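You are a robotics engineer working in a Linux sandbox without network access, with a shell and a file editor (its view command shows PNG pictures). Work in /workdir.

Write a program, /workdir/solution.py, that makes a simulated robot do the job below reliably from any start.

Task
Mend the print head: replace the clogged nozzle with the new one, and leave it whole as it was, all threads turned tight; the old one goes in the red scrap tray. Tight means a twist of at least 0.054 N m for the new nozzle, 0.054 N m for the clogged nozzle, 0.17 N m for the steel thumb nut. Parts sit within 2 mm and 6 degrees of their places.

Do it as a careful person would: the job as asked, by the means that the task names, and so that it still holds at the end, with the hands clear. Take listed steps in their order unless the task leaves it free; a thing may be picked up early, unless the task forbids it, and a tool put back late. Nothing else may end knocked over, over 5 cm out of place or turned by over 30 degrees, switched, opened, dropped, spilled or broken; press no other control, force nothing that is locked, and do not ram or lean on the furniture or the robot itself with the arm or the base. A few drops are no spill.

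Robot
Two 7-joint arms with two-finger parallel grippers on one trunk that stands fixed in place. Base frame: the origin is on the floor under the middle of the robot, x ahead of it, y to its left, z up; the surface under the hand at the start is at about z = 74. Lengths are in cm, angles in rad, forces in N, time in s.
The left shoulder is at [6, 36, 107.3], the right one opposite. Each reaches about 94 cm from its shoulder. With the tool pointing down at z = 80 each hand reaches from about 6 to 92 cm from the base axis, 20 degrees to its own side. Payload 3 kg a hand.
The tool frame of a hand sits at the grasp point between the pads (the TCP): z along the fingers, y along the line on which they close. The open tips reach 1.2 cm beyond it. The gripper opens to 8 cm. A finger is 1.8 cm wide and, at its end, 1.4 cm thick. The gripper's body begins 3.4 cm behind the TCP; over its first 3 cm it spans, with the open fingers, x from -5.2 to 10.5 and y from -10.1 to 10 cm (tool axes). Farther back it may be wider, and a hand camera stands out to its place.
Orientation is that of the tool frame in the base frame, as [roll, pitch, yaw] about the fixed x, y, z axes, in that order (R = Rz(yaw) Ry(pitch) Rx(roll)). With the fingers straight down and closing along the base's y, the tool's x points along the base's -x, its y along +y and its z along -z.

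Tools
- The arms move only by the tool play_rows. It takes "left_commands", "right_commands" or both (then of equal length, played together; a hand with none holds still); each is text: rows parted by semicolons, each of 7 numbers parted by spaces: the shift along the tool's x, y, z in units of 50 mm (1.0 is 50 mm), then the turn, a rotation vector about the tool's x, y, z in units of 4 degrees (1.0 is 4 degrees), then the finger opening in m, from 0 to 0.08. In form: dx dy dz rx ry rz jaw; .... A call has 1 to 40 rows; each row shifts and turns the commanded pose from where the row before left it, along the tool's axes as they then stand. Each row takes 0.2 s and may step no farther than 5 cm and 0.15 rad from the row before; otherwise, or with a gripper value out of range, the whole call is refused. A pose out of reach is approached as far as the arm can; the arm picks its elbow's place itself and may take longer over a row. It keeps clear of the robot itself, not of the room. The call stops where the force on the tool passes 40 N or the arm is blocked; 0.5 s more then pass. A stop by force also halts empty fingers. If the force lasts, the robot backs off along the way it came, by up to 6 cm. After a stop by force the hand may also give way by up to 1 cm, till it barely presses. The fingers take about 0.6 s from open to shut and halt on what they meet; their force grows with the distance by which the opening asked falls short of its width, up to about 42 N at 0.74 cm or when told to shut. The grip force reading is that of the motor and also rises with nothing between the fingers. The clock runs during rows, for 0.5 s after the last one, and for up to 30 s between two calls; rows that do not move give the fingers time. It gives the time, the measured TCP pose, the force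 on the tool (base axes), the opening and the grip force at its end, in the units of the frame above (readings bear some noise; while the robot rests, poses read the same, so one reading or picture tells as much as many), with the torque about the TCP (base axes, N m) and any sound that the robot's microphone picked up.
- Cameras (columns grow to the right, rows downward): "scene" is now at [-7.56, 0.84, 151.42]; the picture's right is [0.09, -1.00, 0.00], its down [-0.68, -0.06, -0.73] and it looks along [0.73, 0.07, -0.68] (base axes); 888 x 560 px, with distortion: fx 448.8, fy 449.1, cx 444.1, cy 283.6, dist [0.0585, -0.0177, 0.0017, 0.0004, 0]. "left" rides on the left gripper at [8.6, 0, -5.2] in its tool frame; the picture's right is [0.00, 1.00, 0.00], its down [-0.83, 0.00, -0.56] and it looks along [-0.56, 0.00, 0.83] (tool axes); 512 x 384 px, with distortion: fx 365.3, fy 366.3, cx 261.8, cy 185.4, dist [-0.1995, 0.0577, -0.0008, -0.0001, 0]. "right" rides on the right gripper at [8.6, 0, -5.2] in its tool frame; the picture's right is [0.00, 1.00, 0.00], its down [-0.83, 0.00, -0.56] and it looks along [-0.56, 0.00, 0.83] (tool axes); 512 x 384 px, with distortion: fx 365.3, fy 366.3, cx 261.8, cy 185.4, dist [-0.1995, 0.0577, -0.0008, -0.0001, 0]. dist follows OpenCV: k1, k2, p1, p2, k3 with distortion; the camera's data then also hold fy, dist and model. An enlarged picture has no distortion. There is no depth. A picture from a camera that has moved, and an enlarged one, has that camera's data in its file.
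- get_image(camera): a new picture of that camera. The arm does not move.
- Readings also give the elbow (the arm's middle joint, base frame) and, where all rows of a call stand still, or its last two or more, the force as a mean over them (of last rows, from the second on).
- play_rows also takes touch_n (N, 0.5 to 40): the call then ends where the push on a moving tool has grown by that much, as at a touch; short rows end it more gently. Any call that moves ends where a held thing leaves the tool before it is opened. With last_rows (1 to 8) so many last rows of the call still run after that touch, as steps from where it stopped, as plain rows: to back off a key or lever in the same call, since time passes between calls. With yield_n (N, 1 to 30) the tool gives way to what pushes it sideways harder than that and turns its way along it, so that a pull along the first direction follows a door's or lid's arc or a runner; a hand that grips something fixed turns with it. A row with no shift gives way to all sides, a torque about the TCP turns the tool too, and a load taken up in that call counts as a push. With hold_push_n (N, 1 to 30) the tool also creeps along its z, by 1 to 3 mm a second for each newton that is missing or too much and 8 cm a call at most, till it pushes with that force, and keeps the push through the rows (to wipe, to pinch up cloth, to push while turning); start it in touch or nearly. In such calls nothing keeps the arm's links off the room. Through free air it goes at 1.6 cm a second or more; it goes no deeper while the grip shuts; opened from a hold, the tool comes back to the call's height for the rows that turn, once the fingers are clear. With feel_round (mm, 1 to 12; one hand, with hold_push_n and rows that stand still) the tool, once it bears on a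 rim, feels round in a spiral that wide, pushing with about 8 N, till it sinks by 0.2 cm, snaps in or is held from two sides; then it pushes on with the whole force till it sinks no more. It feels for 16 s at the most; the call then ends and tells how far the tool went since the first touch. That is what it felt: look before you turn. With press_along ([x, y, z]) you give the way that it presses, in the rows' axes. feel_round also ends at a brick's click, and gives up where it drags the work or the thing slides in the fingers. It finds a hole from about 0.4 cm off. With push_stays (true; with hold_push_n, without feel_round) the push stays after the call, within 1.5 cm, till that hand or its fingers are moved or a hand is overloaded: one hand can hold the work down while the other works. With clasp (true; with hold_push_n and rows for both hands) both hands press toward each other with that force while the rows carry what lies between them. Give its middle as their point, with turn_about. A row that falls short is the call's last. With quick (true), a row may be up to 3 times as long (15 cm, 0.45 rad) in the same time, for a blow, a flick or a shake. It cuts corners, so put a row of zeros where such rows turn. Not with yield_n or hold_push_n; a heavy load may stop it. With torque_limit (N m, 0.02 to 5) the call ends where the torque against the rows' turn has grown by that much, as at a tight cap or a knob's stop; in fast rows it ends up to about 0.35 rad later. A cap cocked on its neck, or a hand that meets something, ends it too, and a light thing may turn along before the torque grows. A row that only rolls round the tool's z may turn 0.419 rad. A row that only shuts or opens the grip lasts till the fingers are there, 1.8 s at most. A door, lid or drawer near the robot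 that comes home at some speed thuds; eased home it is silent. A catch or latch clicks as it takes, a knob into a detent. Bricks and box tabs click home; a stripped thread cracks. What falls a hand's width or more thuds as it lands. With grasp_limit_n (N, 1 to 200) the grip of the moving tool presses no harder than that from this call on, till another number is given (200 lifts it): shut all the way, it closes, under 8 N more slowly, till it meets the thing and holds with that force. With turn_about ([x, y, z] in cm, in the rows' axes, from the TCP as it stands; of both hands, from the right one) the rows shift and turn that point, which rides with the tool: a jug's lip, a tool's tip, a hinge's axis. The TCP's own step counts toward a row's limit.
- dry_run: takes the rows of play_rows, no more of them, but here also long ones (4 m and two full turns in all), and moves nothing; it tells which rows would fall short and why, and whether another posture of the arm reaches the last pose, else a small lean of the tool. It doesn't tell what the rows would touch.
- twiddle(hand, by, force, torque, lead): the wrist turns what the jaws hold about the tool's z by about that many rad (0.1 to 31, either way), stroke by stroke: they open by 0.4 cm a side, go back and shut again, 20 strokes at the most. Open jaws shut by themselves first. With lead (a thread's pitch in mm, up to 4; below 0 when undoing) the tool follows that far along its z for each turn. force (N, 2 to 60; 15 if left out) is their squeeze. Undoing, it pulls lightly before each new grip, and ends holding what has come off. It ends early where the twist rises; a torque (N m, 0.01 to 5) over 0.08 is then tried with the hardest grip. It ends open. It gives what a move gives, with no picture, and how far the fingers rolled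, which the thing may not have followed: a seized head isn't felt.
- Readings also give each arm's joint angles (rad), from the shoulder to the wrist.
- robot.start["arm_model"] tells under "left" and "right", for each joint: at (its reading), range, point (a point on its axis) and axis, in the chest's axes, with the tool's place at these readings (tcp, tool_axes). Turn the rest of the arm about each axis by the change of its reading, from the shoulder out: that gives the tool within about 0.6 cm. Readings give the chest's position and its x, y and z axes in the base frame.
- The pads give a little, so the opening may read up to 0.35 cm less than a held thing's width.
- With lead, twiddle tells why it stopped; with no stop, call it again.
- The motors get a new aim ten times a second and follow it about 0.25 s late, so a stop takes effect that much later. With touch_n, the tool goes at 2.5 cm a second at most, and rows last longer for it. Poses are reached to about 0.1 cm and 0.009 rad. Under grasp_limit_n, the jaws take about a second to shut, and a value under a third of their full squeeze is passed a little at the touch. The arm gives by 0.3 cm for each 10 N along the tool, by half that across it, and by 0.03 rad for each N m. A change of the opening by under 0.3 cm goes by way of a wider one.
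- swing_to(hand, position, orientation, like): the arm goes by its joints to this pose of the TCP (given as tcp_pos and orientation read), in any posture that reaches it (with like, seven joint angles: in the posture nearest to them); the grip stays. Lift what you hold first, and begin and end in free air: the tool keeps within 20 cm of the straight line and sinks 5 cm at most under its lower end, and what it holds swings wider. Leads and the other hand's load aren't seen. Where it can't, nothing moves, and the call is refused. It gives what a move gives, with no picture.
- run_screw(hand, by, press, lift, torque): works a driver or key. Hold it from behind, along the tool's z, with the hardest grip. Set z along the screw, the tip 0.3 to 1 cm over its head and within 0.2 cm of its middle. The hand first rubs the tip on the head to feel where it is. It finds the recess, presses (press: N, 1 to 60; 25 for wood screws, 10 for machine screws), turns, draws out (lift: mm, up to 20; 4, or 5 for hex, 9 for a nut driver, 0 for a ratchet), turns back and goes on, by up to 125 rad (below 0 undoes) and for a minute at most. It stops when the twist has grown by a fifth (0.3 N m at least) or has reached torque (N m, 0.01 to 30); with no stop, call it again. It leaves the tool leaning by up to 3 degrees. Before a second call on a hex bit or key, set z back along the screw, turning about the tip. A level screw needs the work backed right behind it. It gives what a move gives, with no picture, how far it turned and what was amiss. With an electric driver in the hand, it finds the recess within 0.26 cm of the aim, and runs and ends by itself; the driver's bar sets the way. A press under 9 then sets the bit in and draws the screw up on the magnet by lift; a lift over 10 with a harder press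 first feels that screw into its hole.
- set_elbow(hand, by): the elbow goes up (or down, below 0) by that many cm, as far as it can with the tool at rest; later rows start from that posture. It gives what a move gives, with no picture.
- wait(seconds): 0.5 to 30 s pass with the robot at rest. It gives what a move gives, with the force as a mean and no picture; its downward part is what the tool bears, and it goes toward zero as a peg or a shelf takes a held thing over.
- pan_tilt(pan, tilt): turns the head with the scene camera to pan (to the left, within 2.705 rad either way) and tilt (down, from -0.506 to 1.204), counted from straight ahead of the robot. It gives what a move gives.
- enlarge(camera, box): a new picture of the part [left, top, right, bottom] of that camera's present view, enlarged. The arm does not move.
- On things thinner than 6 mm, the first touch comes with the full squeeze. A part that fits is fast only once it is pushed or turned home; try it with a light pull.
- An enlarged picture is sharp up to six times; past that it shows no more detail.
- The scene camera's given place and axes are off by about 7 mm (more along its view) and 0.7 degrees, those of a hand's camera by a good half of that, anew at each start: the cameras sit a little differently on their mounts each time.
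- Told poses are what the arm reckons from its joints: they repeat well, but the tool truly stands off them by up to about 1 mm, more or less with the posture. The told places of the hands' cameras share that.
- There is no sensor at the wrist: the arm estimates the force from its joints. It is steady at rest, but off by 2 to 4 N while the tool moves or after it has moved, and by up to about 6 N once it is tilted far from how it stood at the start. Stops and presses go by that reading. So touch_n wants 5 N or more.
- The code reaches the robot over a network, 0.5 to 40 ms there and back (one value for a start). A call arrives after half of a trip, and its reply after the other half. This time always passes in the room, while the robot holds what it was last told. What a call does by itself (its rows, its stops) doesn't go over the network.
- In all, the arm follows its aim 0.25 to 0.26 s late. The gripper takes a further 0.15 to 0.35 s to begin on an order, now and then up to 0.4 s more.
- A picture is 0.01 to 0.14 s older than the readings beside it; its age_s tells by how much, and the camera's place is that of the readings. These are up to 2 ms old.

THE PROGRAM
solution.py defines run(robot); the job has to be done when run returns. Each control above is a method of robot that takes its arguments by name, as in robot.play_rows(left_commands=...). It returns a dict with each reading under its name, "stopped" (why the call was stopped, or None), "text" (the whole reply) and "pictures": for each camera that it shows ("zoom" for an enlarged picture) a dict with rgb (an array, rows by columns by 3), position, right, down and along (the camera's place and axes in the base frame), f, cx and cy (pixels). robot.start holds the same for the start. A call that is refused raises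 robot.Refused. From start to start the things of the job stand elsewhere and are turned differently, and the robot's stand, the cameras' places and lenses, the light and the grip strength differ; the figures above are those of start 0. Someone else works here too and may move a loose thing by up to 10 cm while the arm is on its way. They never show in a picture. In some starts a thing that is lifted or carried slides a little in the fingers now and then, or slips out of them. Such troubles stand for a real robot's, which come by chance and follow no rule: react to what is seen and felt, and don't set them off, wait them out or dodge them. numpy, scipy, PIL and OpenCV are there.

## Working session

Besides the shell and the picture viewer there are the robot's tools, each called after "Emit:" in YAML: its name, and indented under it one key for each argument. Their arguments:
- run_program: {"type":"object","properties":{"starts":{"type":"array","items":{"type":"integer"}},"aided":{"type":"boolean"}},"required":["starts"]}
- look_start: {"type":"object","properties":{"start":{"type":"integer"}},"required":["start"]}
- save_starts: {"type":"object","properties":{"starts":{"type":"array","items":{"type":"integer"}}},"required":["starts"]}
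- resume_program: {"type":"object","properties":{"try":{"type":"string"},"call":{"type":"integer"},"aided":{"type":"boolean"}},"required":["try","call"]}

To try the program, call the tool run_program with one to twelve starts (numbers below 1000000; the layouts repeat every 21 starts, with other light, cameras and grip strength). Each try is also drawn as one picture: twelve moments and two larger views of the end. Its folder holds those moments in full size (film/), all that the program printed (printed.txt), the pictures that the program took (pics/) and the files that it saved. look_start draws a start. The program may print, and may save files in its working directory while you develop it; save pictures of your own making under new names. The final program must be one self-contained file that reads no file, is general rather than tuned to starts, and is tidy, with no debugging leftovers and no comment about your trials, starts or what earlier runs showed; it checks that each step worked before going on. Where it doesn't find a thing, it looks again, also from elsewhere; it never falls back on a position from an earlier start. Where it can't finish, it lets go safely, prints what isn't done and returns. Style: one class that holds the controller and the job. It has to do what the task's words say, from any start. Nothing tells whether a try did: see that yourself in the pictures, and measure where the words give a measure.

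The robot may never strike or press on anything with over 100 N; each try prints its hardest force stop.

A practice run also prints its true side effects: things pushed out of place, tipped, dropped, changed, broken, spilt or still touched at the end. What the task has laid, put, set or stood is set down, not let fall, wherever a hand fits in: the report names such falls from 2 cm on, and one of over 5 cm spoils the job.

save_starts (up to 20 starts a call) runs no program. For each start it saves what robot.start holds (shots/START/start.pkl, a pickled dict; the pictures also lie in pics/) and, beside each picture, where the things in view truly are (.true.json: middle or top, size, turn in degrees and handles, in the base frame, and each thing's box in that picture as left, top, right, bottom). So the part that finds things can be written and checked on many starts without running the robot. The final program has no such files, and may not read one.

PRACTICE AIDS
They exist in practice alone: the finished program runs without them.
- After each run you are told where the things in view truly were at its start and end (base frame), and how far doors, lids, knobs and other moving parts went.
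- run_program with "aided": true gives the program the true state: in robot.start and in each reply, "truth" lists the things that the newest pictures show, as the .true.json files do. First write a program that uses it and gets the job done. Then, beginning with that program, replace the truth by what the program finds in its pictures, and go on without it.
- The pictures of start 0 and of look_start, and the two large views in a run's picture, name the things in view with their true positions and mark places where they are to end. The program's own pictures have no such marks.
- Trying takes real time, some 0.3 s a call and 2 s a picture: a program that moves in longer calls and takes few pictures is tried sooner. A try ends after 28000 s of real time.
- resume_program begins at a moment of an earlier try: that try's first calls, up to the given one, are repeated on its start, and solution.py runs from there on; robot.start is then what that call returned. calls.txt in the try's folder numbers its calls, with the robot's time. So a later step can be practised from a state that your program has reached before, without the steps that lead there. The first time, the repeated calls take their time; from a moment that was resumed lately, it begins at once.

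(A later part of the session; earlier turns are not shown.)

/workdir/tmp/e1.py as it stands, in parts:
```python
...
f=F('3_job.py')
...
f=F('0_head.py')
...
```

```bash
cd /workdir; grep -n -B6 -A10 " wait" runs/059_start216/calls.txt | cut -c1-170; echo ------; grep -n -B6 -A10 " wait" runs/052_start207/calls.txt | cut -c1-170; echo -----; grep -n -B14 -A14 "\.wait\|'wait'" solution.py
```

```text
94-94 224.3 s play_rows
95-95 226.4 s play_rows
96-96 227.2 s play_rows
97-97 228.7 s play_rows
98-98 231.8 s play_rows
99-99 235.8 s play_rows
100:100 237.8 s wait
101-101 238.9 s play_rows
102-102 240.2 s play_rows
103-103 242.8 s play_rows
104-104 243.5 s play_rows
105-105 243.5 s enlarge
106-106 244.8 s enlarge
107-107 247.7 s play_rows
108-108 247.7 s enlarge
109-109 250.5 s play_rows
110-110 250.5 s enlarge
------
81-81 203.4 s play_rows
82-82 205.8 s play_rows
83-83 206.9 s play_rows
84-84 208.0 s play_rows
85-85 209.9 s play_rows
86-86 212.8 s play_rows
87:87 214.8 s wait
88-88 215.9 s play_rows
89-89 217.1 s play_rows
90-90 219.0 s play_rows
91-91 219.7 s play_rows
92-92 219.7 s enlarge
93-93 227.4 s enlarge
94-94 229.3 s enlarge
95-95 231.9 s enlarge
96-96 235.2 s enlarge
97-97 237.2 s enlarge
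-----
822-            short = [why for key, why in self.now.items() if 'out of reach' in key]
823-            stopped = self.now['stopped'] or short
824-            if stopped:
825-                self.aim[self.hand] = self.tool()
826-            if any('at its end' in why for why in short):
827-                self.limits[self.hand].append(self.tool())
828-            if self.dropped() or stopped:
829-                return False
830-        return True
831-
832-    def dropped(self):
833-        """Notices that the part has slipped out of the fingers."""
834-        if not self.held or self.width() > min(self.held.width, self.held.part.width) - 0.3:
835-            return False
836:        self.now = self.robot.wait(seconds=1.5)
837-        if self.width() > 0.3:
838-            return False
839-        self.missing[self.held.part.name] = to_world(self.load_pose(), self.held.part.grip)
840-        self.held = None
841-        return True
842-
843-    def load_pose(self):
844-        return compose(self.tool(), self.held.pose)
845-
846-    def glide(self, goal, step=3.0, **options):
847-        return self.play(between(self.station(), goal, step), **options)
848-
849-    def believe_reading(self, gain=0.8):
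850-        """Moves the aim toward the reading, so that the next row makes up for the arm's lag."""
```

View /workdir/runs/059_start216/film.png

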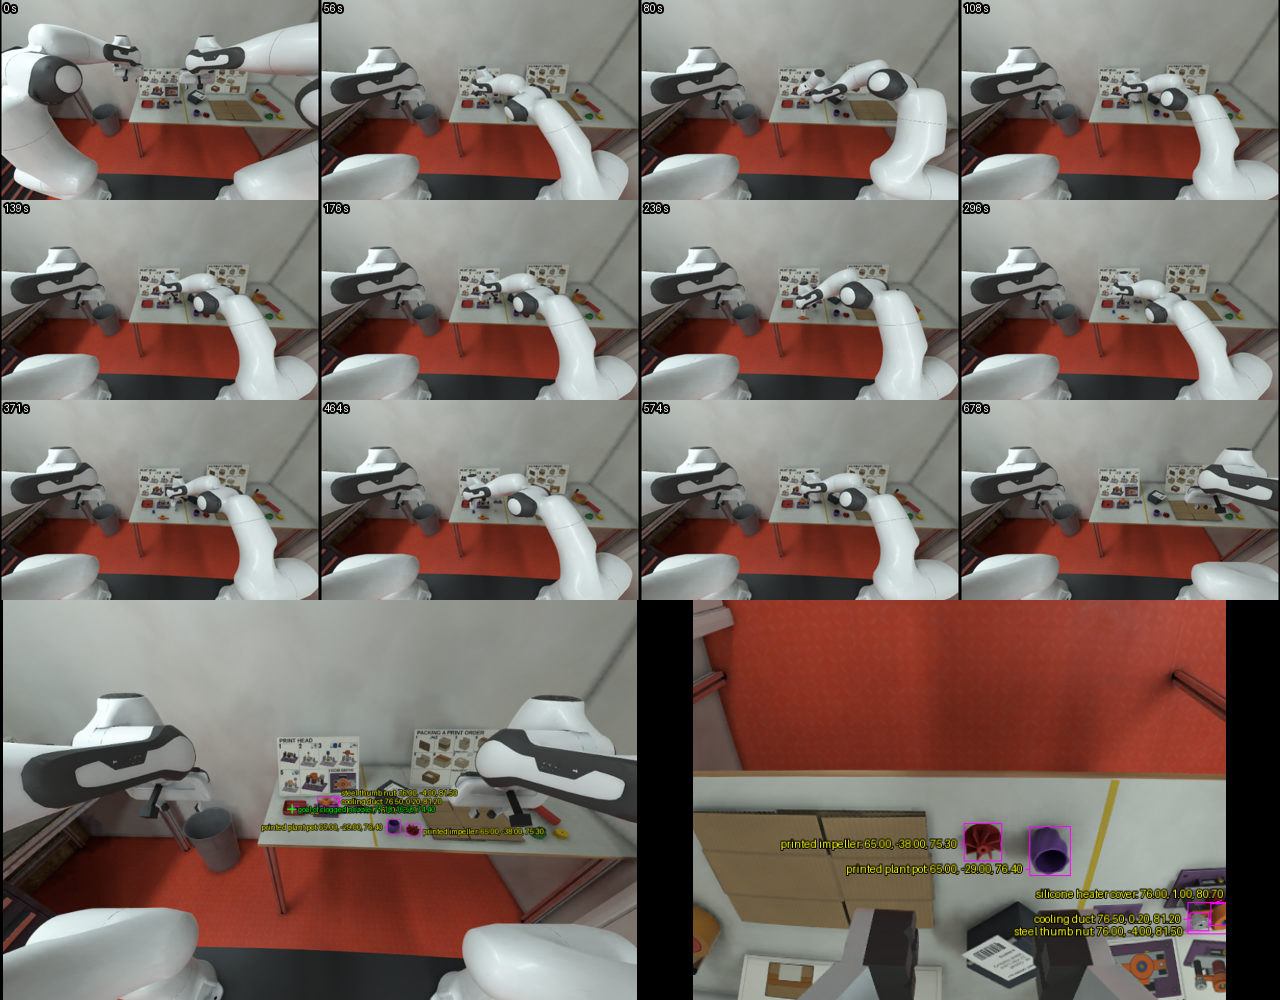

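```bash
cd /workdir; ls runs/059_start216/pics | grep png | sed -n '1,200p' | tr '\n' ' ' | cut -c1-1500; echo; ls runs/052_start207/pics | grep png | tr '\n' ' ' | cut -c1-1500; echo; python3 - <<'E'
import glob,os,cv2,numpy as np
rows=[]
for d,lo,hi in (('runs/059_start216',90,125),('runs/052_start207',78,112)):
    fs=[f for f in sorted(glob.glob(d+'/pics/*.png')) if lo<=int(os.path.basename(f)[:3])<=hi and 'zoom' in f]
    print(d,[os.path.basename(f) for f in fs])
E
```

```text
000_left.png 000_right.png 000_scene.png 003_zoom.png 004_zoom.png 006_zoom.png 008_zoom.png 013_zoom.png 015_zoom.png 018_zoom.png 021_zoom.png 023_zoom.png 026_zoom.png 028_zoom.png 031_zoom.png 040_zoom.png 043_zoom.png 047_zoom.png 117_zoom.png 130_zoom.png 131_zoom.png 133_zoom.png 136_zoom.png 139_zoom.png 153_zoom.png 183_zoom.png 190_zoom.png 193_zoom.png 202_zoom.png 208_zoom.png 211_zoom.png 225_zoom.png 228_zoom.png 232_zoom.png 235_zoom.png 238_zoom.png 241_zoom.png 243_zoom.png 247_zoom.png 250_zoom.png 260_zoom.png 267_zoom.png 271_zoom.png 274_zoom.png 284_zoom.png 289_zoom.png 293_zoom.png 296_zoom.png 306_zoom.png 314_zoom.png 318_zoom.png 366_zoom.png 369_zoom.png 372_zoom.png 375_zoom.png 378_zoom.png 381_zoom.png 383_zoom.png 385_zoom.png 

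000_left.png 000_right.png 000_scene.png 003_zoom.png 004_zoom.png 006_zoom.png 008_zoom.png 012_zoom.png 014_zoom.png 017_zoom.png 019_zoom.png 022_zoom.png 024_zoom.png 027_zoom.png 029_zoom.png 040_zoom.png 043_zoom.png 047_zoom.png 116_zoom.png 117_zoom.png 118_zoom.png 120_zoom.png 121_zoom.png 122_zoom.png 125_zoom.png 127_zoom.png 130_zoom.png 131_zoom.png 132_zoom.png 133_zoom.png 136_zoom.png 139_zoom.png 142_zoom.png 144_zoom.png 146_zoom.png 148_zoom.png 153_zoom.png 167_zoom.png 180_zoom.png 211_zoom.png 219_zoom.png 222_zoom.png 230_zoom.png 237_zoom.png 241_zoom.png 257_zoom.png 260_zoom.png 263_zoom.png 267_zoom.png 270_zoom.png 273_zoom.png 275_zoom.png 278_zoom.png 281_zoom.png 292_zoom.png 299_zoom.png 302_zoom.png 305_zoom.png 316_zoom.png 323_zoom.png 327_zoom.png 330_zoom.png 337_zoom.png 345_zoom.png 348_zoom.png 395_zoom.png 398_zoom.png 401_zoom.png 404_zoom.png 407_zoom.png 410_zoom.png 412_zoom.png 414_zoom.png 

runs/059_start216 ['117_zoom.png']
runs/052_start207 []
```

```bash
cd /workdir; python3 - <<'E'
import cv2,numpy as np
def tile(f):
    im=cv2.imread(f); im=cv2.resize(im,(400,300)); cv2.putText(im,f.split('/')[1][-3:]+' '+f.split('/')[-1],(5,18),0,0.55,(0,255,255),2); return im
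a=[tile('runs/059_start216/pics/%s_zoom.png'%n) for n in ('117','130','131','133','136','139','153','183')]
b=[tile('runs/052_start207/pics/%s_zoom.png'%n) for n in ('116','117','118','125','131','136','139','142','144','146','148','153')]
t=a+b
cv2.imwrite('tmp/slips_view.png',np.vstack([np.hstack(t[i:i+4]) for i in range(0,20,4)]))
E
sed -n 80,125p runs/059_start216/calls.txt | tr '\n' ';'; echo; sed -n 70,120p runs/052_start207/calls.txt | tr '\n' ';'; echo; grep -n "def " solution.py | sed -n '/def dropped/,$p' | tr '\n' ' '
```

```text
80 200.5 s play_rows;81 202.9 s play_rows;82 205.0 s play_rows;83 206.1 s play_rows;84 207.2 s play_rows;85 209.2 s play_rows;86 213.4 s play_rows;87 215.8 s play_rows;88 216.9 s play_rows;89 218.4 s play_rows;90 219.6 s play_rows;91 222.6 s play_rows;92 223.3 s play_rows;93 223.3 s enlarge;94 224.3 s play_rows;95 226.4 s play_rows;96 227.2 s play_rows;97 228.7 s play_rows;98 231.8 s play_rows;99 235.8 s play_rows;100 237.8 s wait;101 238.9 s play_rows;102 240.2 s play_rows;103 242.8 s play_rows;104 243.5 s play_rows;105 243.5 s enlarge;106 244.8 s enlarge;107 247.7 s play_rows;108 247.7 s enlarge;109 250.5 s play_rows;110 250.5 s enlarge;111 259.7 s play_rows;112 261.4 s play_rows;113 261.4 s enlarge;114 263.7 s play_rows;115 264.6 s play_rows;116 265.4 s play_rows;117 267.1 s play_rows;118 270.6 s play_rows;119 273.7 s play_rows;120 276.1 s play_rows;121 277.5 s play_rows;122 279.0 s play_rows;123 281.3 s play_rows;124 284.6 s play_rows;125 284.7 s enlarge;
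70 178.0 s play_rows;71 180.7 s play_rows;72 183.0 s play_rows;73 185.1 s play_rows;74 187.4 s play_rows;75 189.5 s play_rows;76 191.8 s play_rows;77 193.9 s play_rows;78 196.2 s play_rows;79 198.3 s play_rows;80 200.7 s play_rows;81 203.4 s play_rows;82 205.8 s play_rows;83 206.9 s play_rows;84 208.0 s play_rows;85 209.9 s play_rows;86 212.8 s play_rows;87 214.8 s wait;88 215.9 s play_rows;89 217.1 s play_rows;90 219.0 s play_rows;91 219.7 s play_rows;92 219.7 s enlarge;93 227.4 s enlarge;94 229.3 s enlarge;95 231.9 s enlarge;96 235.2 s enlarge;97 237.2 s enlarge;98 241.5 s play_rows;99 241.5 s enlarge;100 244.5 s play_rows;101 244.6 s enlarge;102 254.2 s play_rows;103 254.2 s enlarge;104 260.6 s enlarge;105 262.0 s enlarge;106 270.2 s enlarge;107 275.7 s play_rows;108 275.7 s enlarge;109 279.1 s play_rows;110 279.8 s play_rows;111 279.9 s enlarge;112 287.4 s play_rows;113 287.4 s enlarge;114 290.1 s play_rows;115 290.2 s enlarge;116 299.5 s play_rows;117 299.5 s enlarge;118 302.3 s play_rows;119 302.3 s enlarge;120 307.6 s play_rows;
832:    def dropped(self): 843:    def load_pose(self): 846:    def glide(self, goal, step=3.0, **options): 849:    def believe_reading(self, gain=0.8): 855:    def settle(self, goal, within=0.06): 863:    def lower(self, goal, touch, beyond=0.0): 875:    def press(self, stations, force, **options): 880:    def set_jaw(self, opening, force=None): 883:    def take_over(self, hand): 889:    def rest(self): 894:    def bodies(self, without=None): 898:    def obstacles(self, opening, without=None, load=False): 906:    def room(self, pose, obstacles): 917:    def strain(self, hand, station): 927:    def choose(self, options, obstacles, least=30): 949:    def travel(self, goal): 953:        def gap(station): 981:    def charted_gap(self, points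): 987:    def draw_chart(self, view): 998:    def levels(self, thing, view, pixel): 1011:    def look(self, camera, point=None, half=0.0): 1030:    def in_sight(self, target, stations, without=None): 1035:    def in_frame(self, target, stations): 1041:    def face(self, target, bearings, away, pitch=0, roll=0): 1059:    def engage(self, hand): 1064:    def turn_to(self, point): 1070:    def scan(self, view, thing, upright_only=False): 1084:    def spot(self, camera, view, thing, upright_only=False): 1096:    def find_head(self): 1117:    def survey(self): 1141:    def calibrate(self, hand): 1167:    def touch_head(self): 1181:    def check_head(self, view): 1190:    def check_load(self, view): 1212:    def seen_seated(self, part, rise=0.0): 1220:    def close_look(self, thing, radius, share_wanted): 1235:    def mislay(self, thing): 1238:    def outlooks(self, last): 1252:    def find(self, thing): 1271:    def examine(self, part, pose): 1291:    def seat(self, part, rise=0.0): 1294:    def grasp_cost(self, hand, point, yaw, pitch, roll): 1300:    def grasps(self, part, pose, hands, attitudes, holds): 1321:    def plan_grasp(self, part, pose, near=None): 1337:    def plan_makeshift(self, part, least): 1358:    def placings(self, point, yaws, pitch, roll=0.0, resting=True): 1372:    def aligning_yaw(self, pitch, roll): 1376:    def close_on(self, part, pose, square=True): 1386:    def grip_unchanged(self): 1389:    def release_width(self): 1392:    def let_go(self): 1399:    def pick_up(self, part, just_found): 1431:    def miss(self, part, station): 1441:    def lower_load(self, station, beyond): 1450:    def free_spots(self, part): 1463:    def leans(self): 1480:    def plan_park(self): 1485:        def best(yaws): 1490:        def with_next_grasp(plan): 1502:    def park(self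): 1514:    def approach_seat(self, part, station): 1529:    def pull_off(self, part): 1545:    def stroke_middle(self, part): 1551:    def stroke_start(self, part, sense, rise): 1555:    def stroke(self, part, sense, rise, press=0.0): 1567:    def wind_back(self, part, sense): 1572:    def follows(self): 1582:    def unscrew(self, part, rise=0.0): 1603:    def tighten(self, part): 1623:    def seatings(self, rise, yaw=None): 1631:    def set_in(self): 1667:    def seating(self, rise, yaw): 1672:    def scrap(self): 1694:    def take_off(self, part): 1701:    def put_aside(self, part): 1716:    def may_stay(self, part): 1725:    def clear_head(self): 1730:    def in_seat(self, part): 1736:    def mount(self, part): 1740:    def put_on(self, part): 1754:    def inspect(self): 1765:    def steps(self): 1772:    def give_up(self): 1787:    def work(self): 1800:def run(robot): 
```

View /workdir/tmp/slips_view.png

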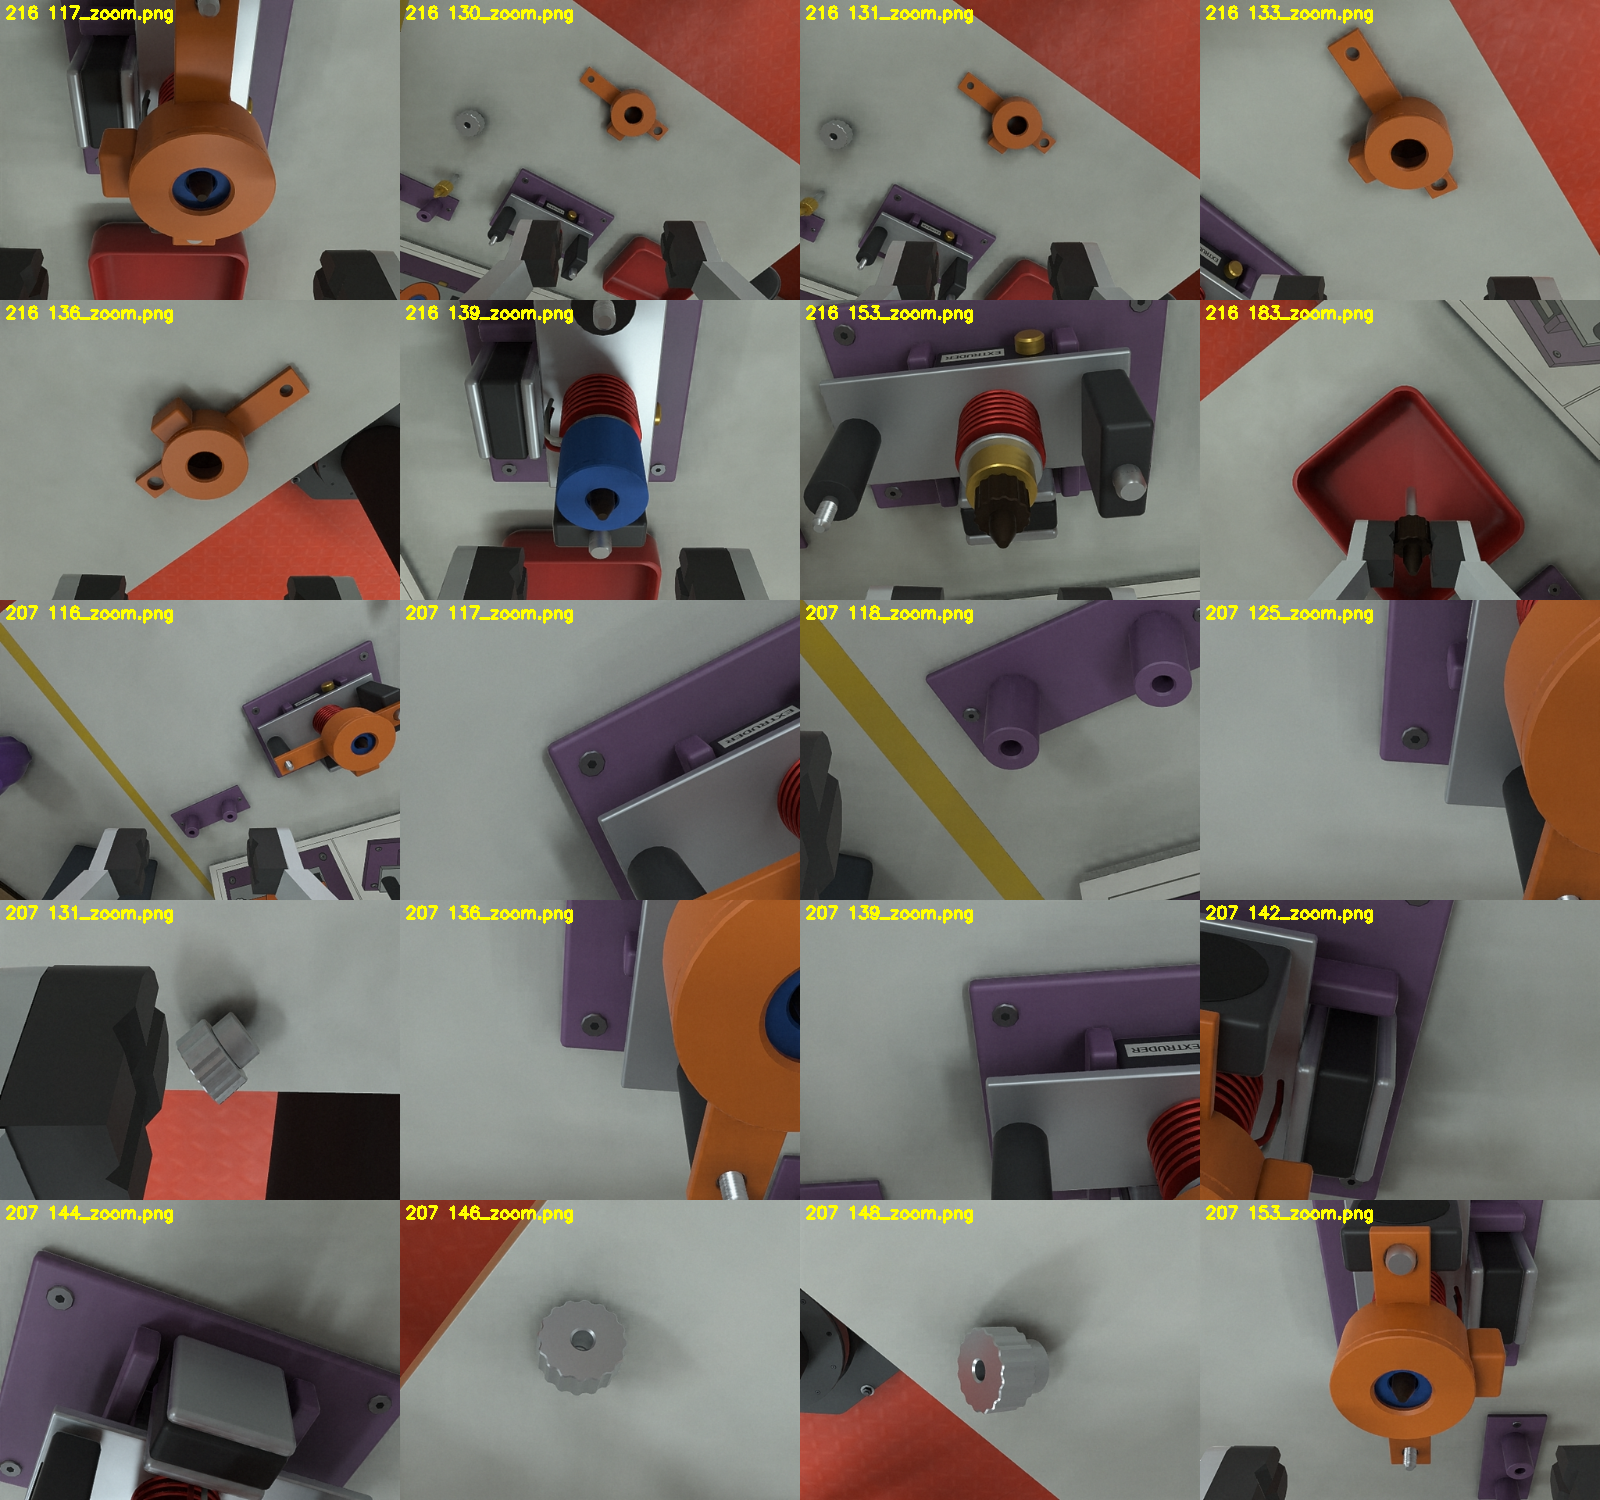

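```bash
cd /workdir; python3 - <<'E'
import cv2,numpy as np,glob,os
for d in ('052_start200','052_start203','059_start217','059_start221'):
    fs=[f for f in sorted(glob.glob('runs/%s/pics/*_zoom.png'%d))]
    print(d,len(fs))
    t=[]
    for f in fs:
        im=cv2.resize(cv2.imread(f),(180,135),interpolation=cv2.INTER_AREA); cv2.putText(im,os.path.basename(f)[:3],(3,14),0,0.5,(0,255,255),2); t.append(im)
    while len(t)%10: t.append(np.zeros_like(t[0]))
    cv2.imwrite('tmp/sheet_%s.png'%d[-3:],np.vstack([np.hstack(t[i:i+10]) for i in range(0,len(t),10)]))
E
```

```text
052_start200 65
052_start203 81
059_start217 57
059_start221 60
```

View /workdir/tmp/sheet_200.png

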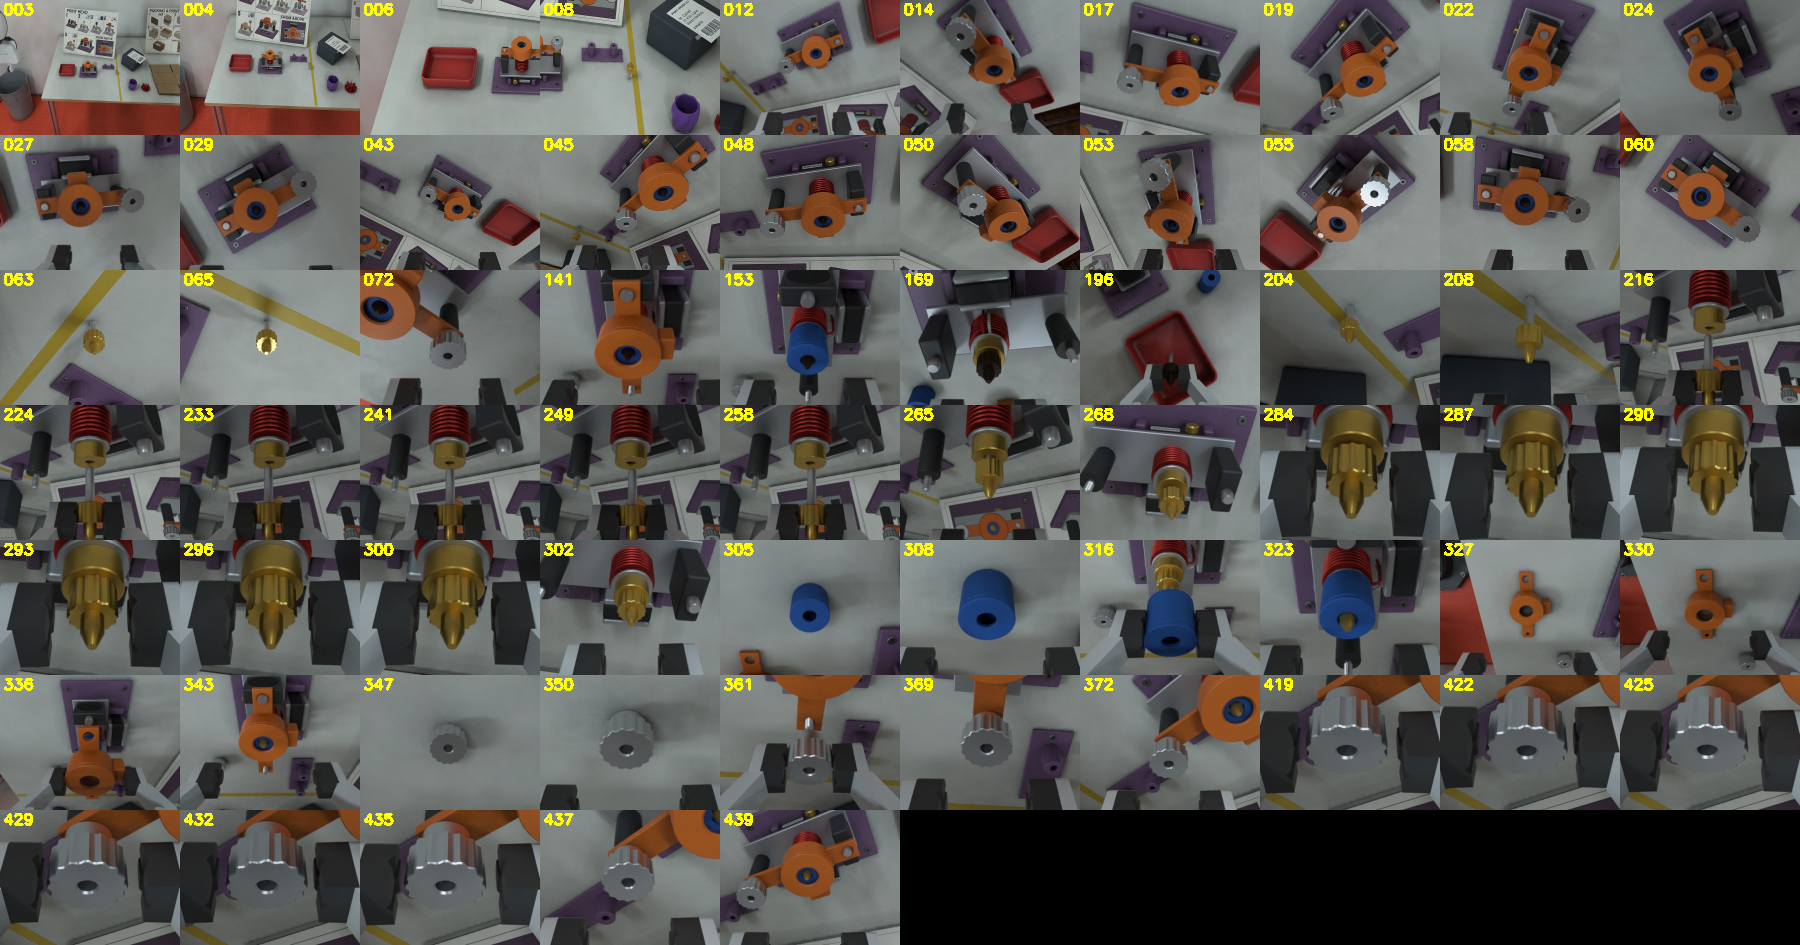

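View /workdir/tmp/sheet_203.png

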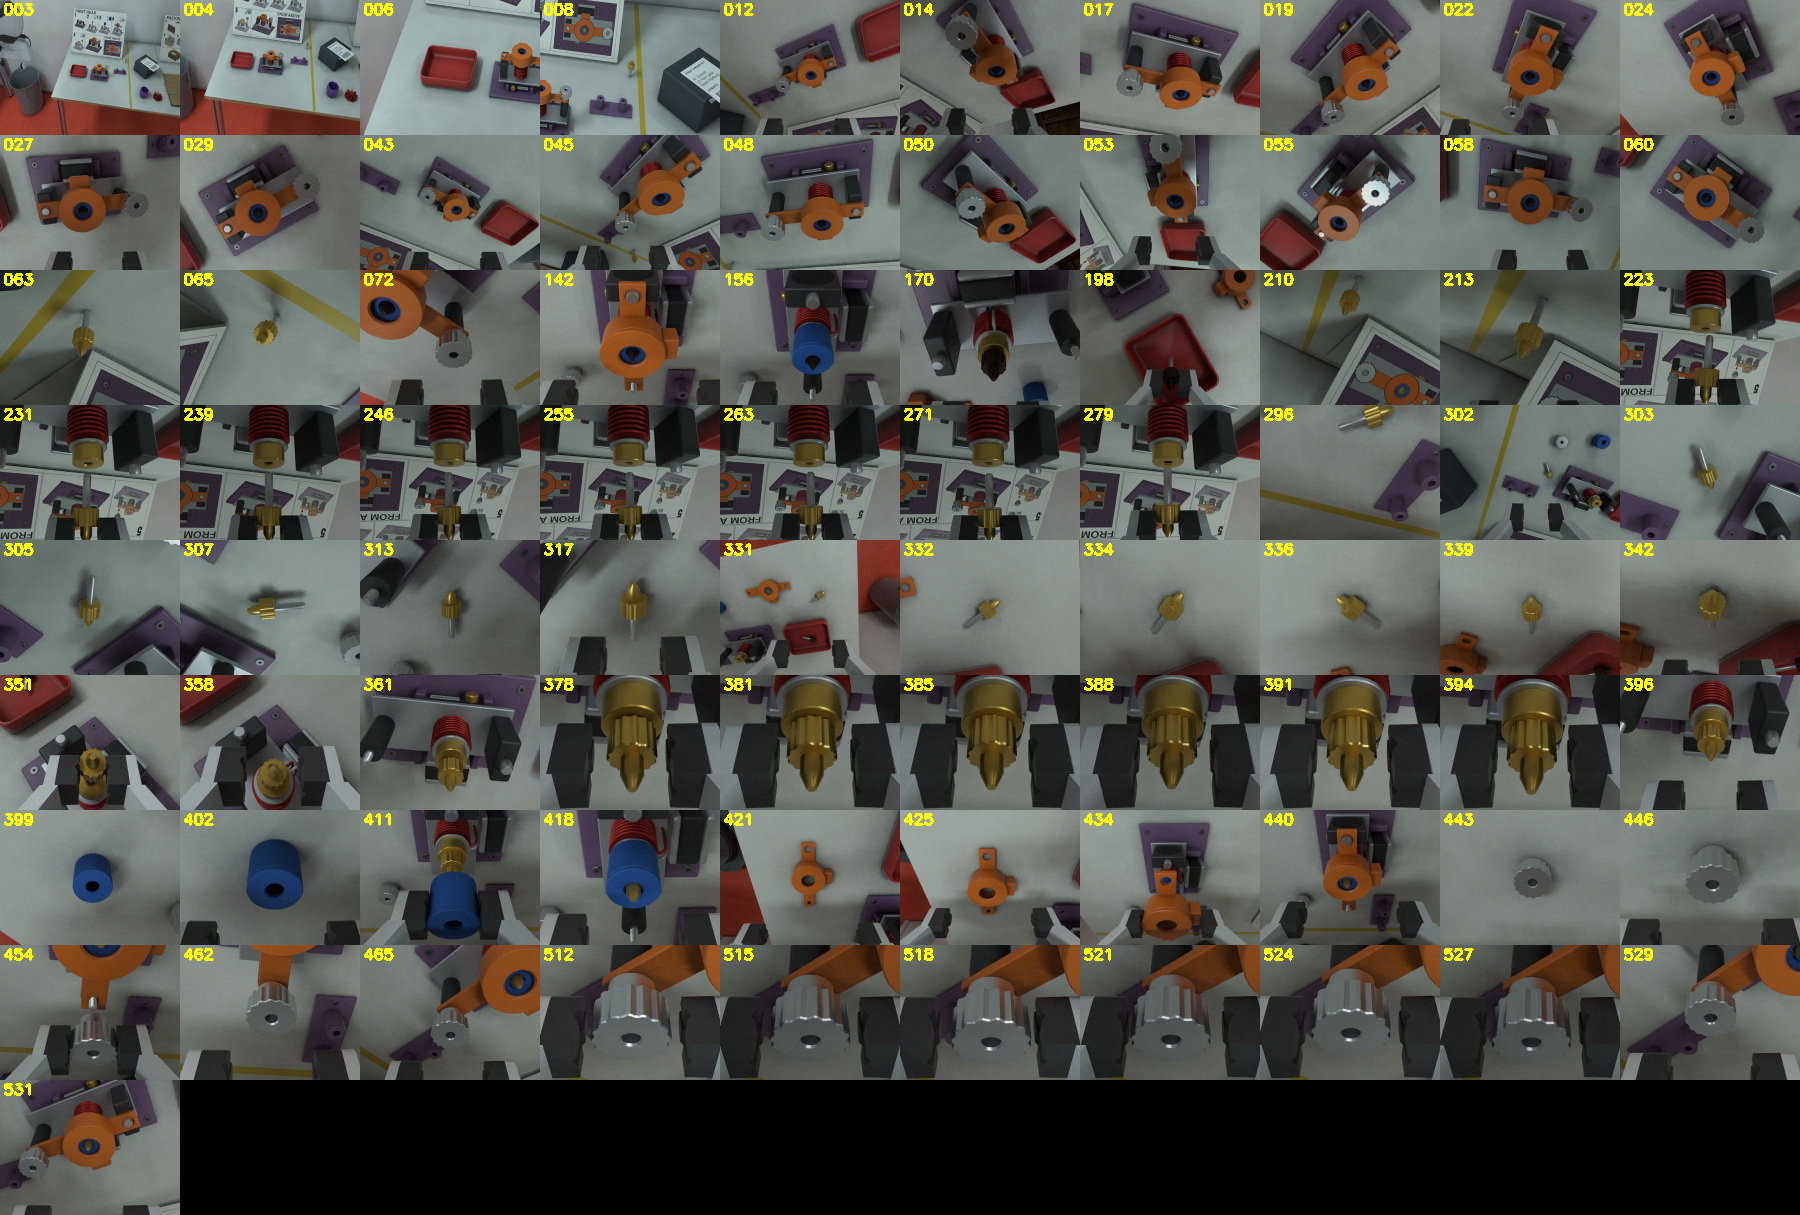

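View /workdir/tmp/sheet_217.png

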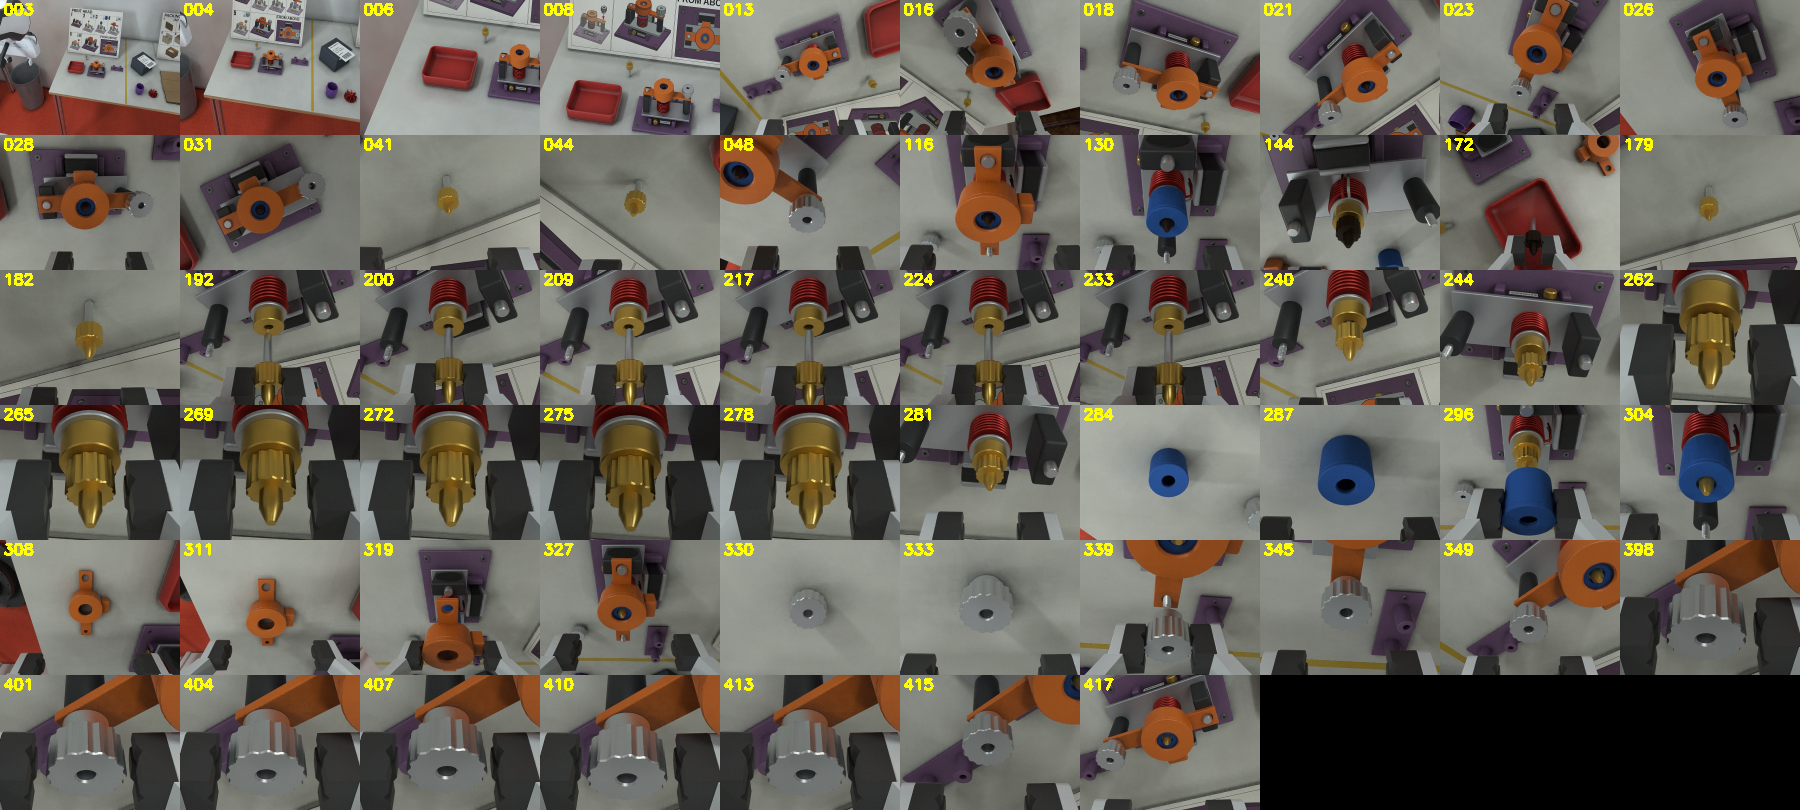

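View /workdir/tmp/sheet_221.png

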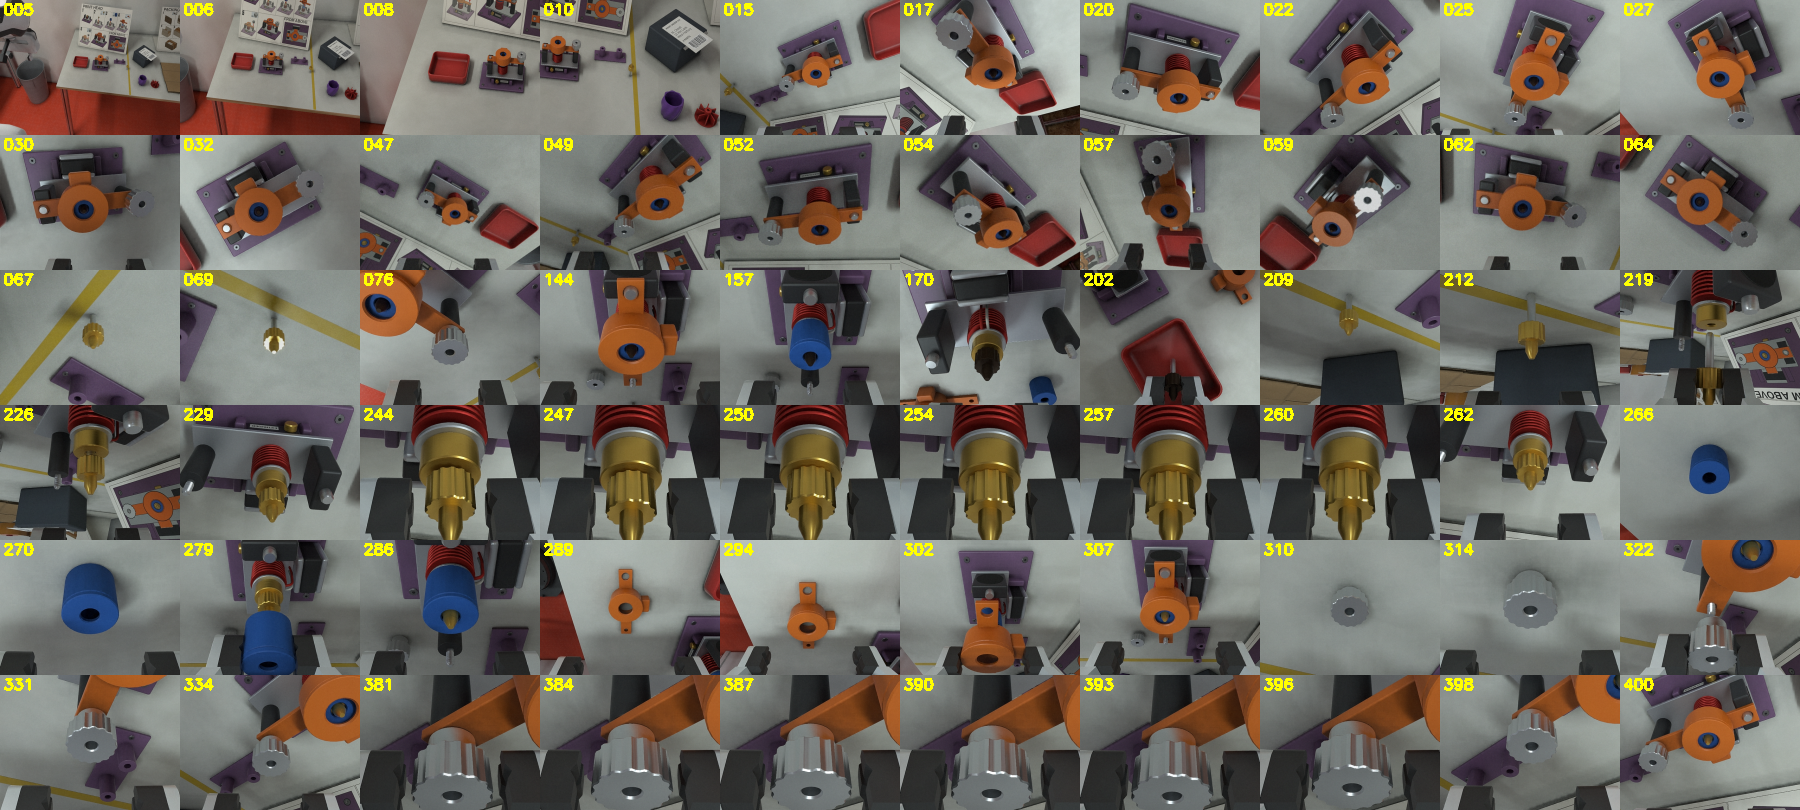

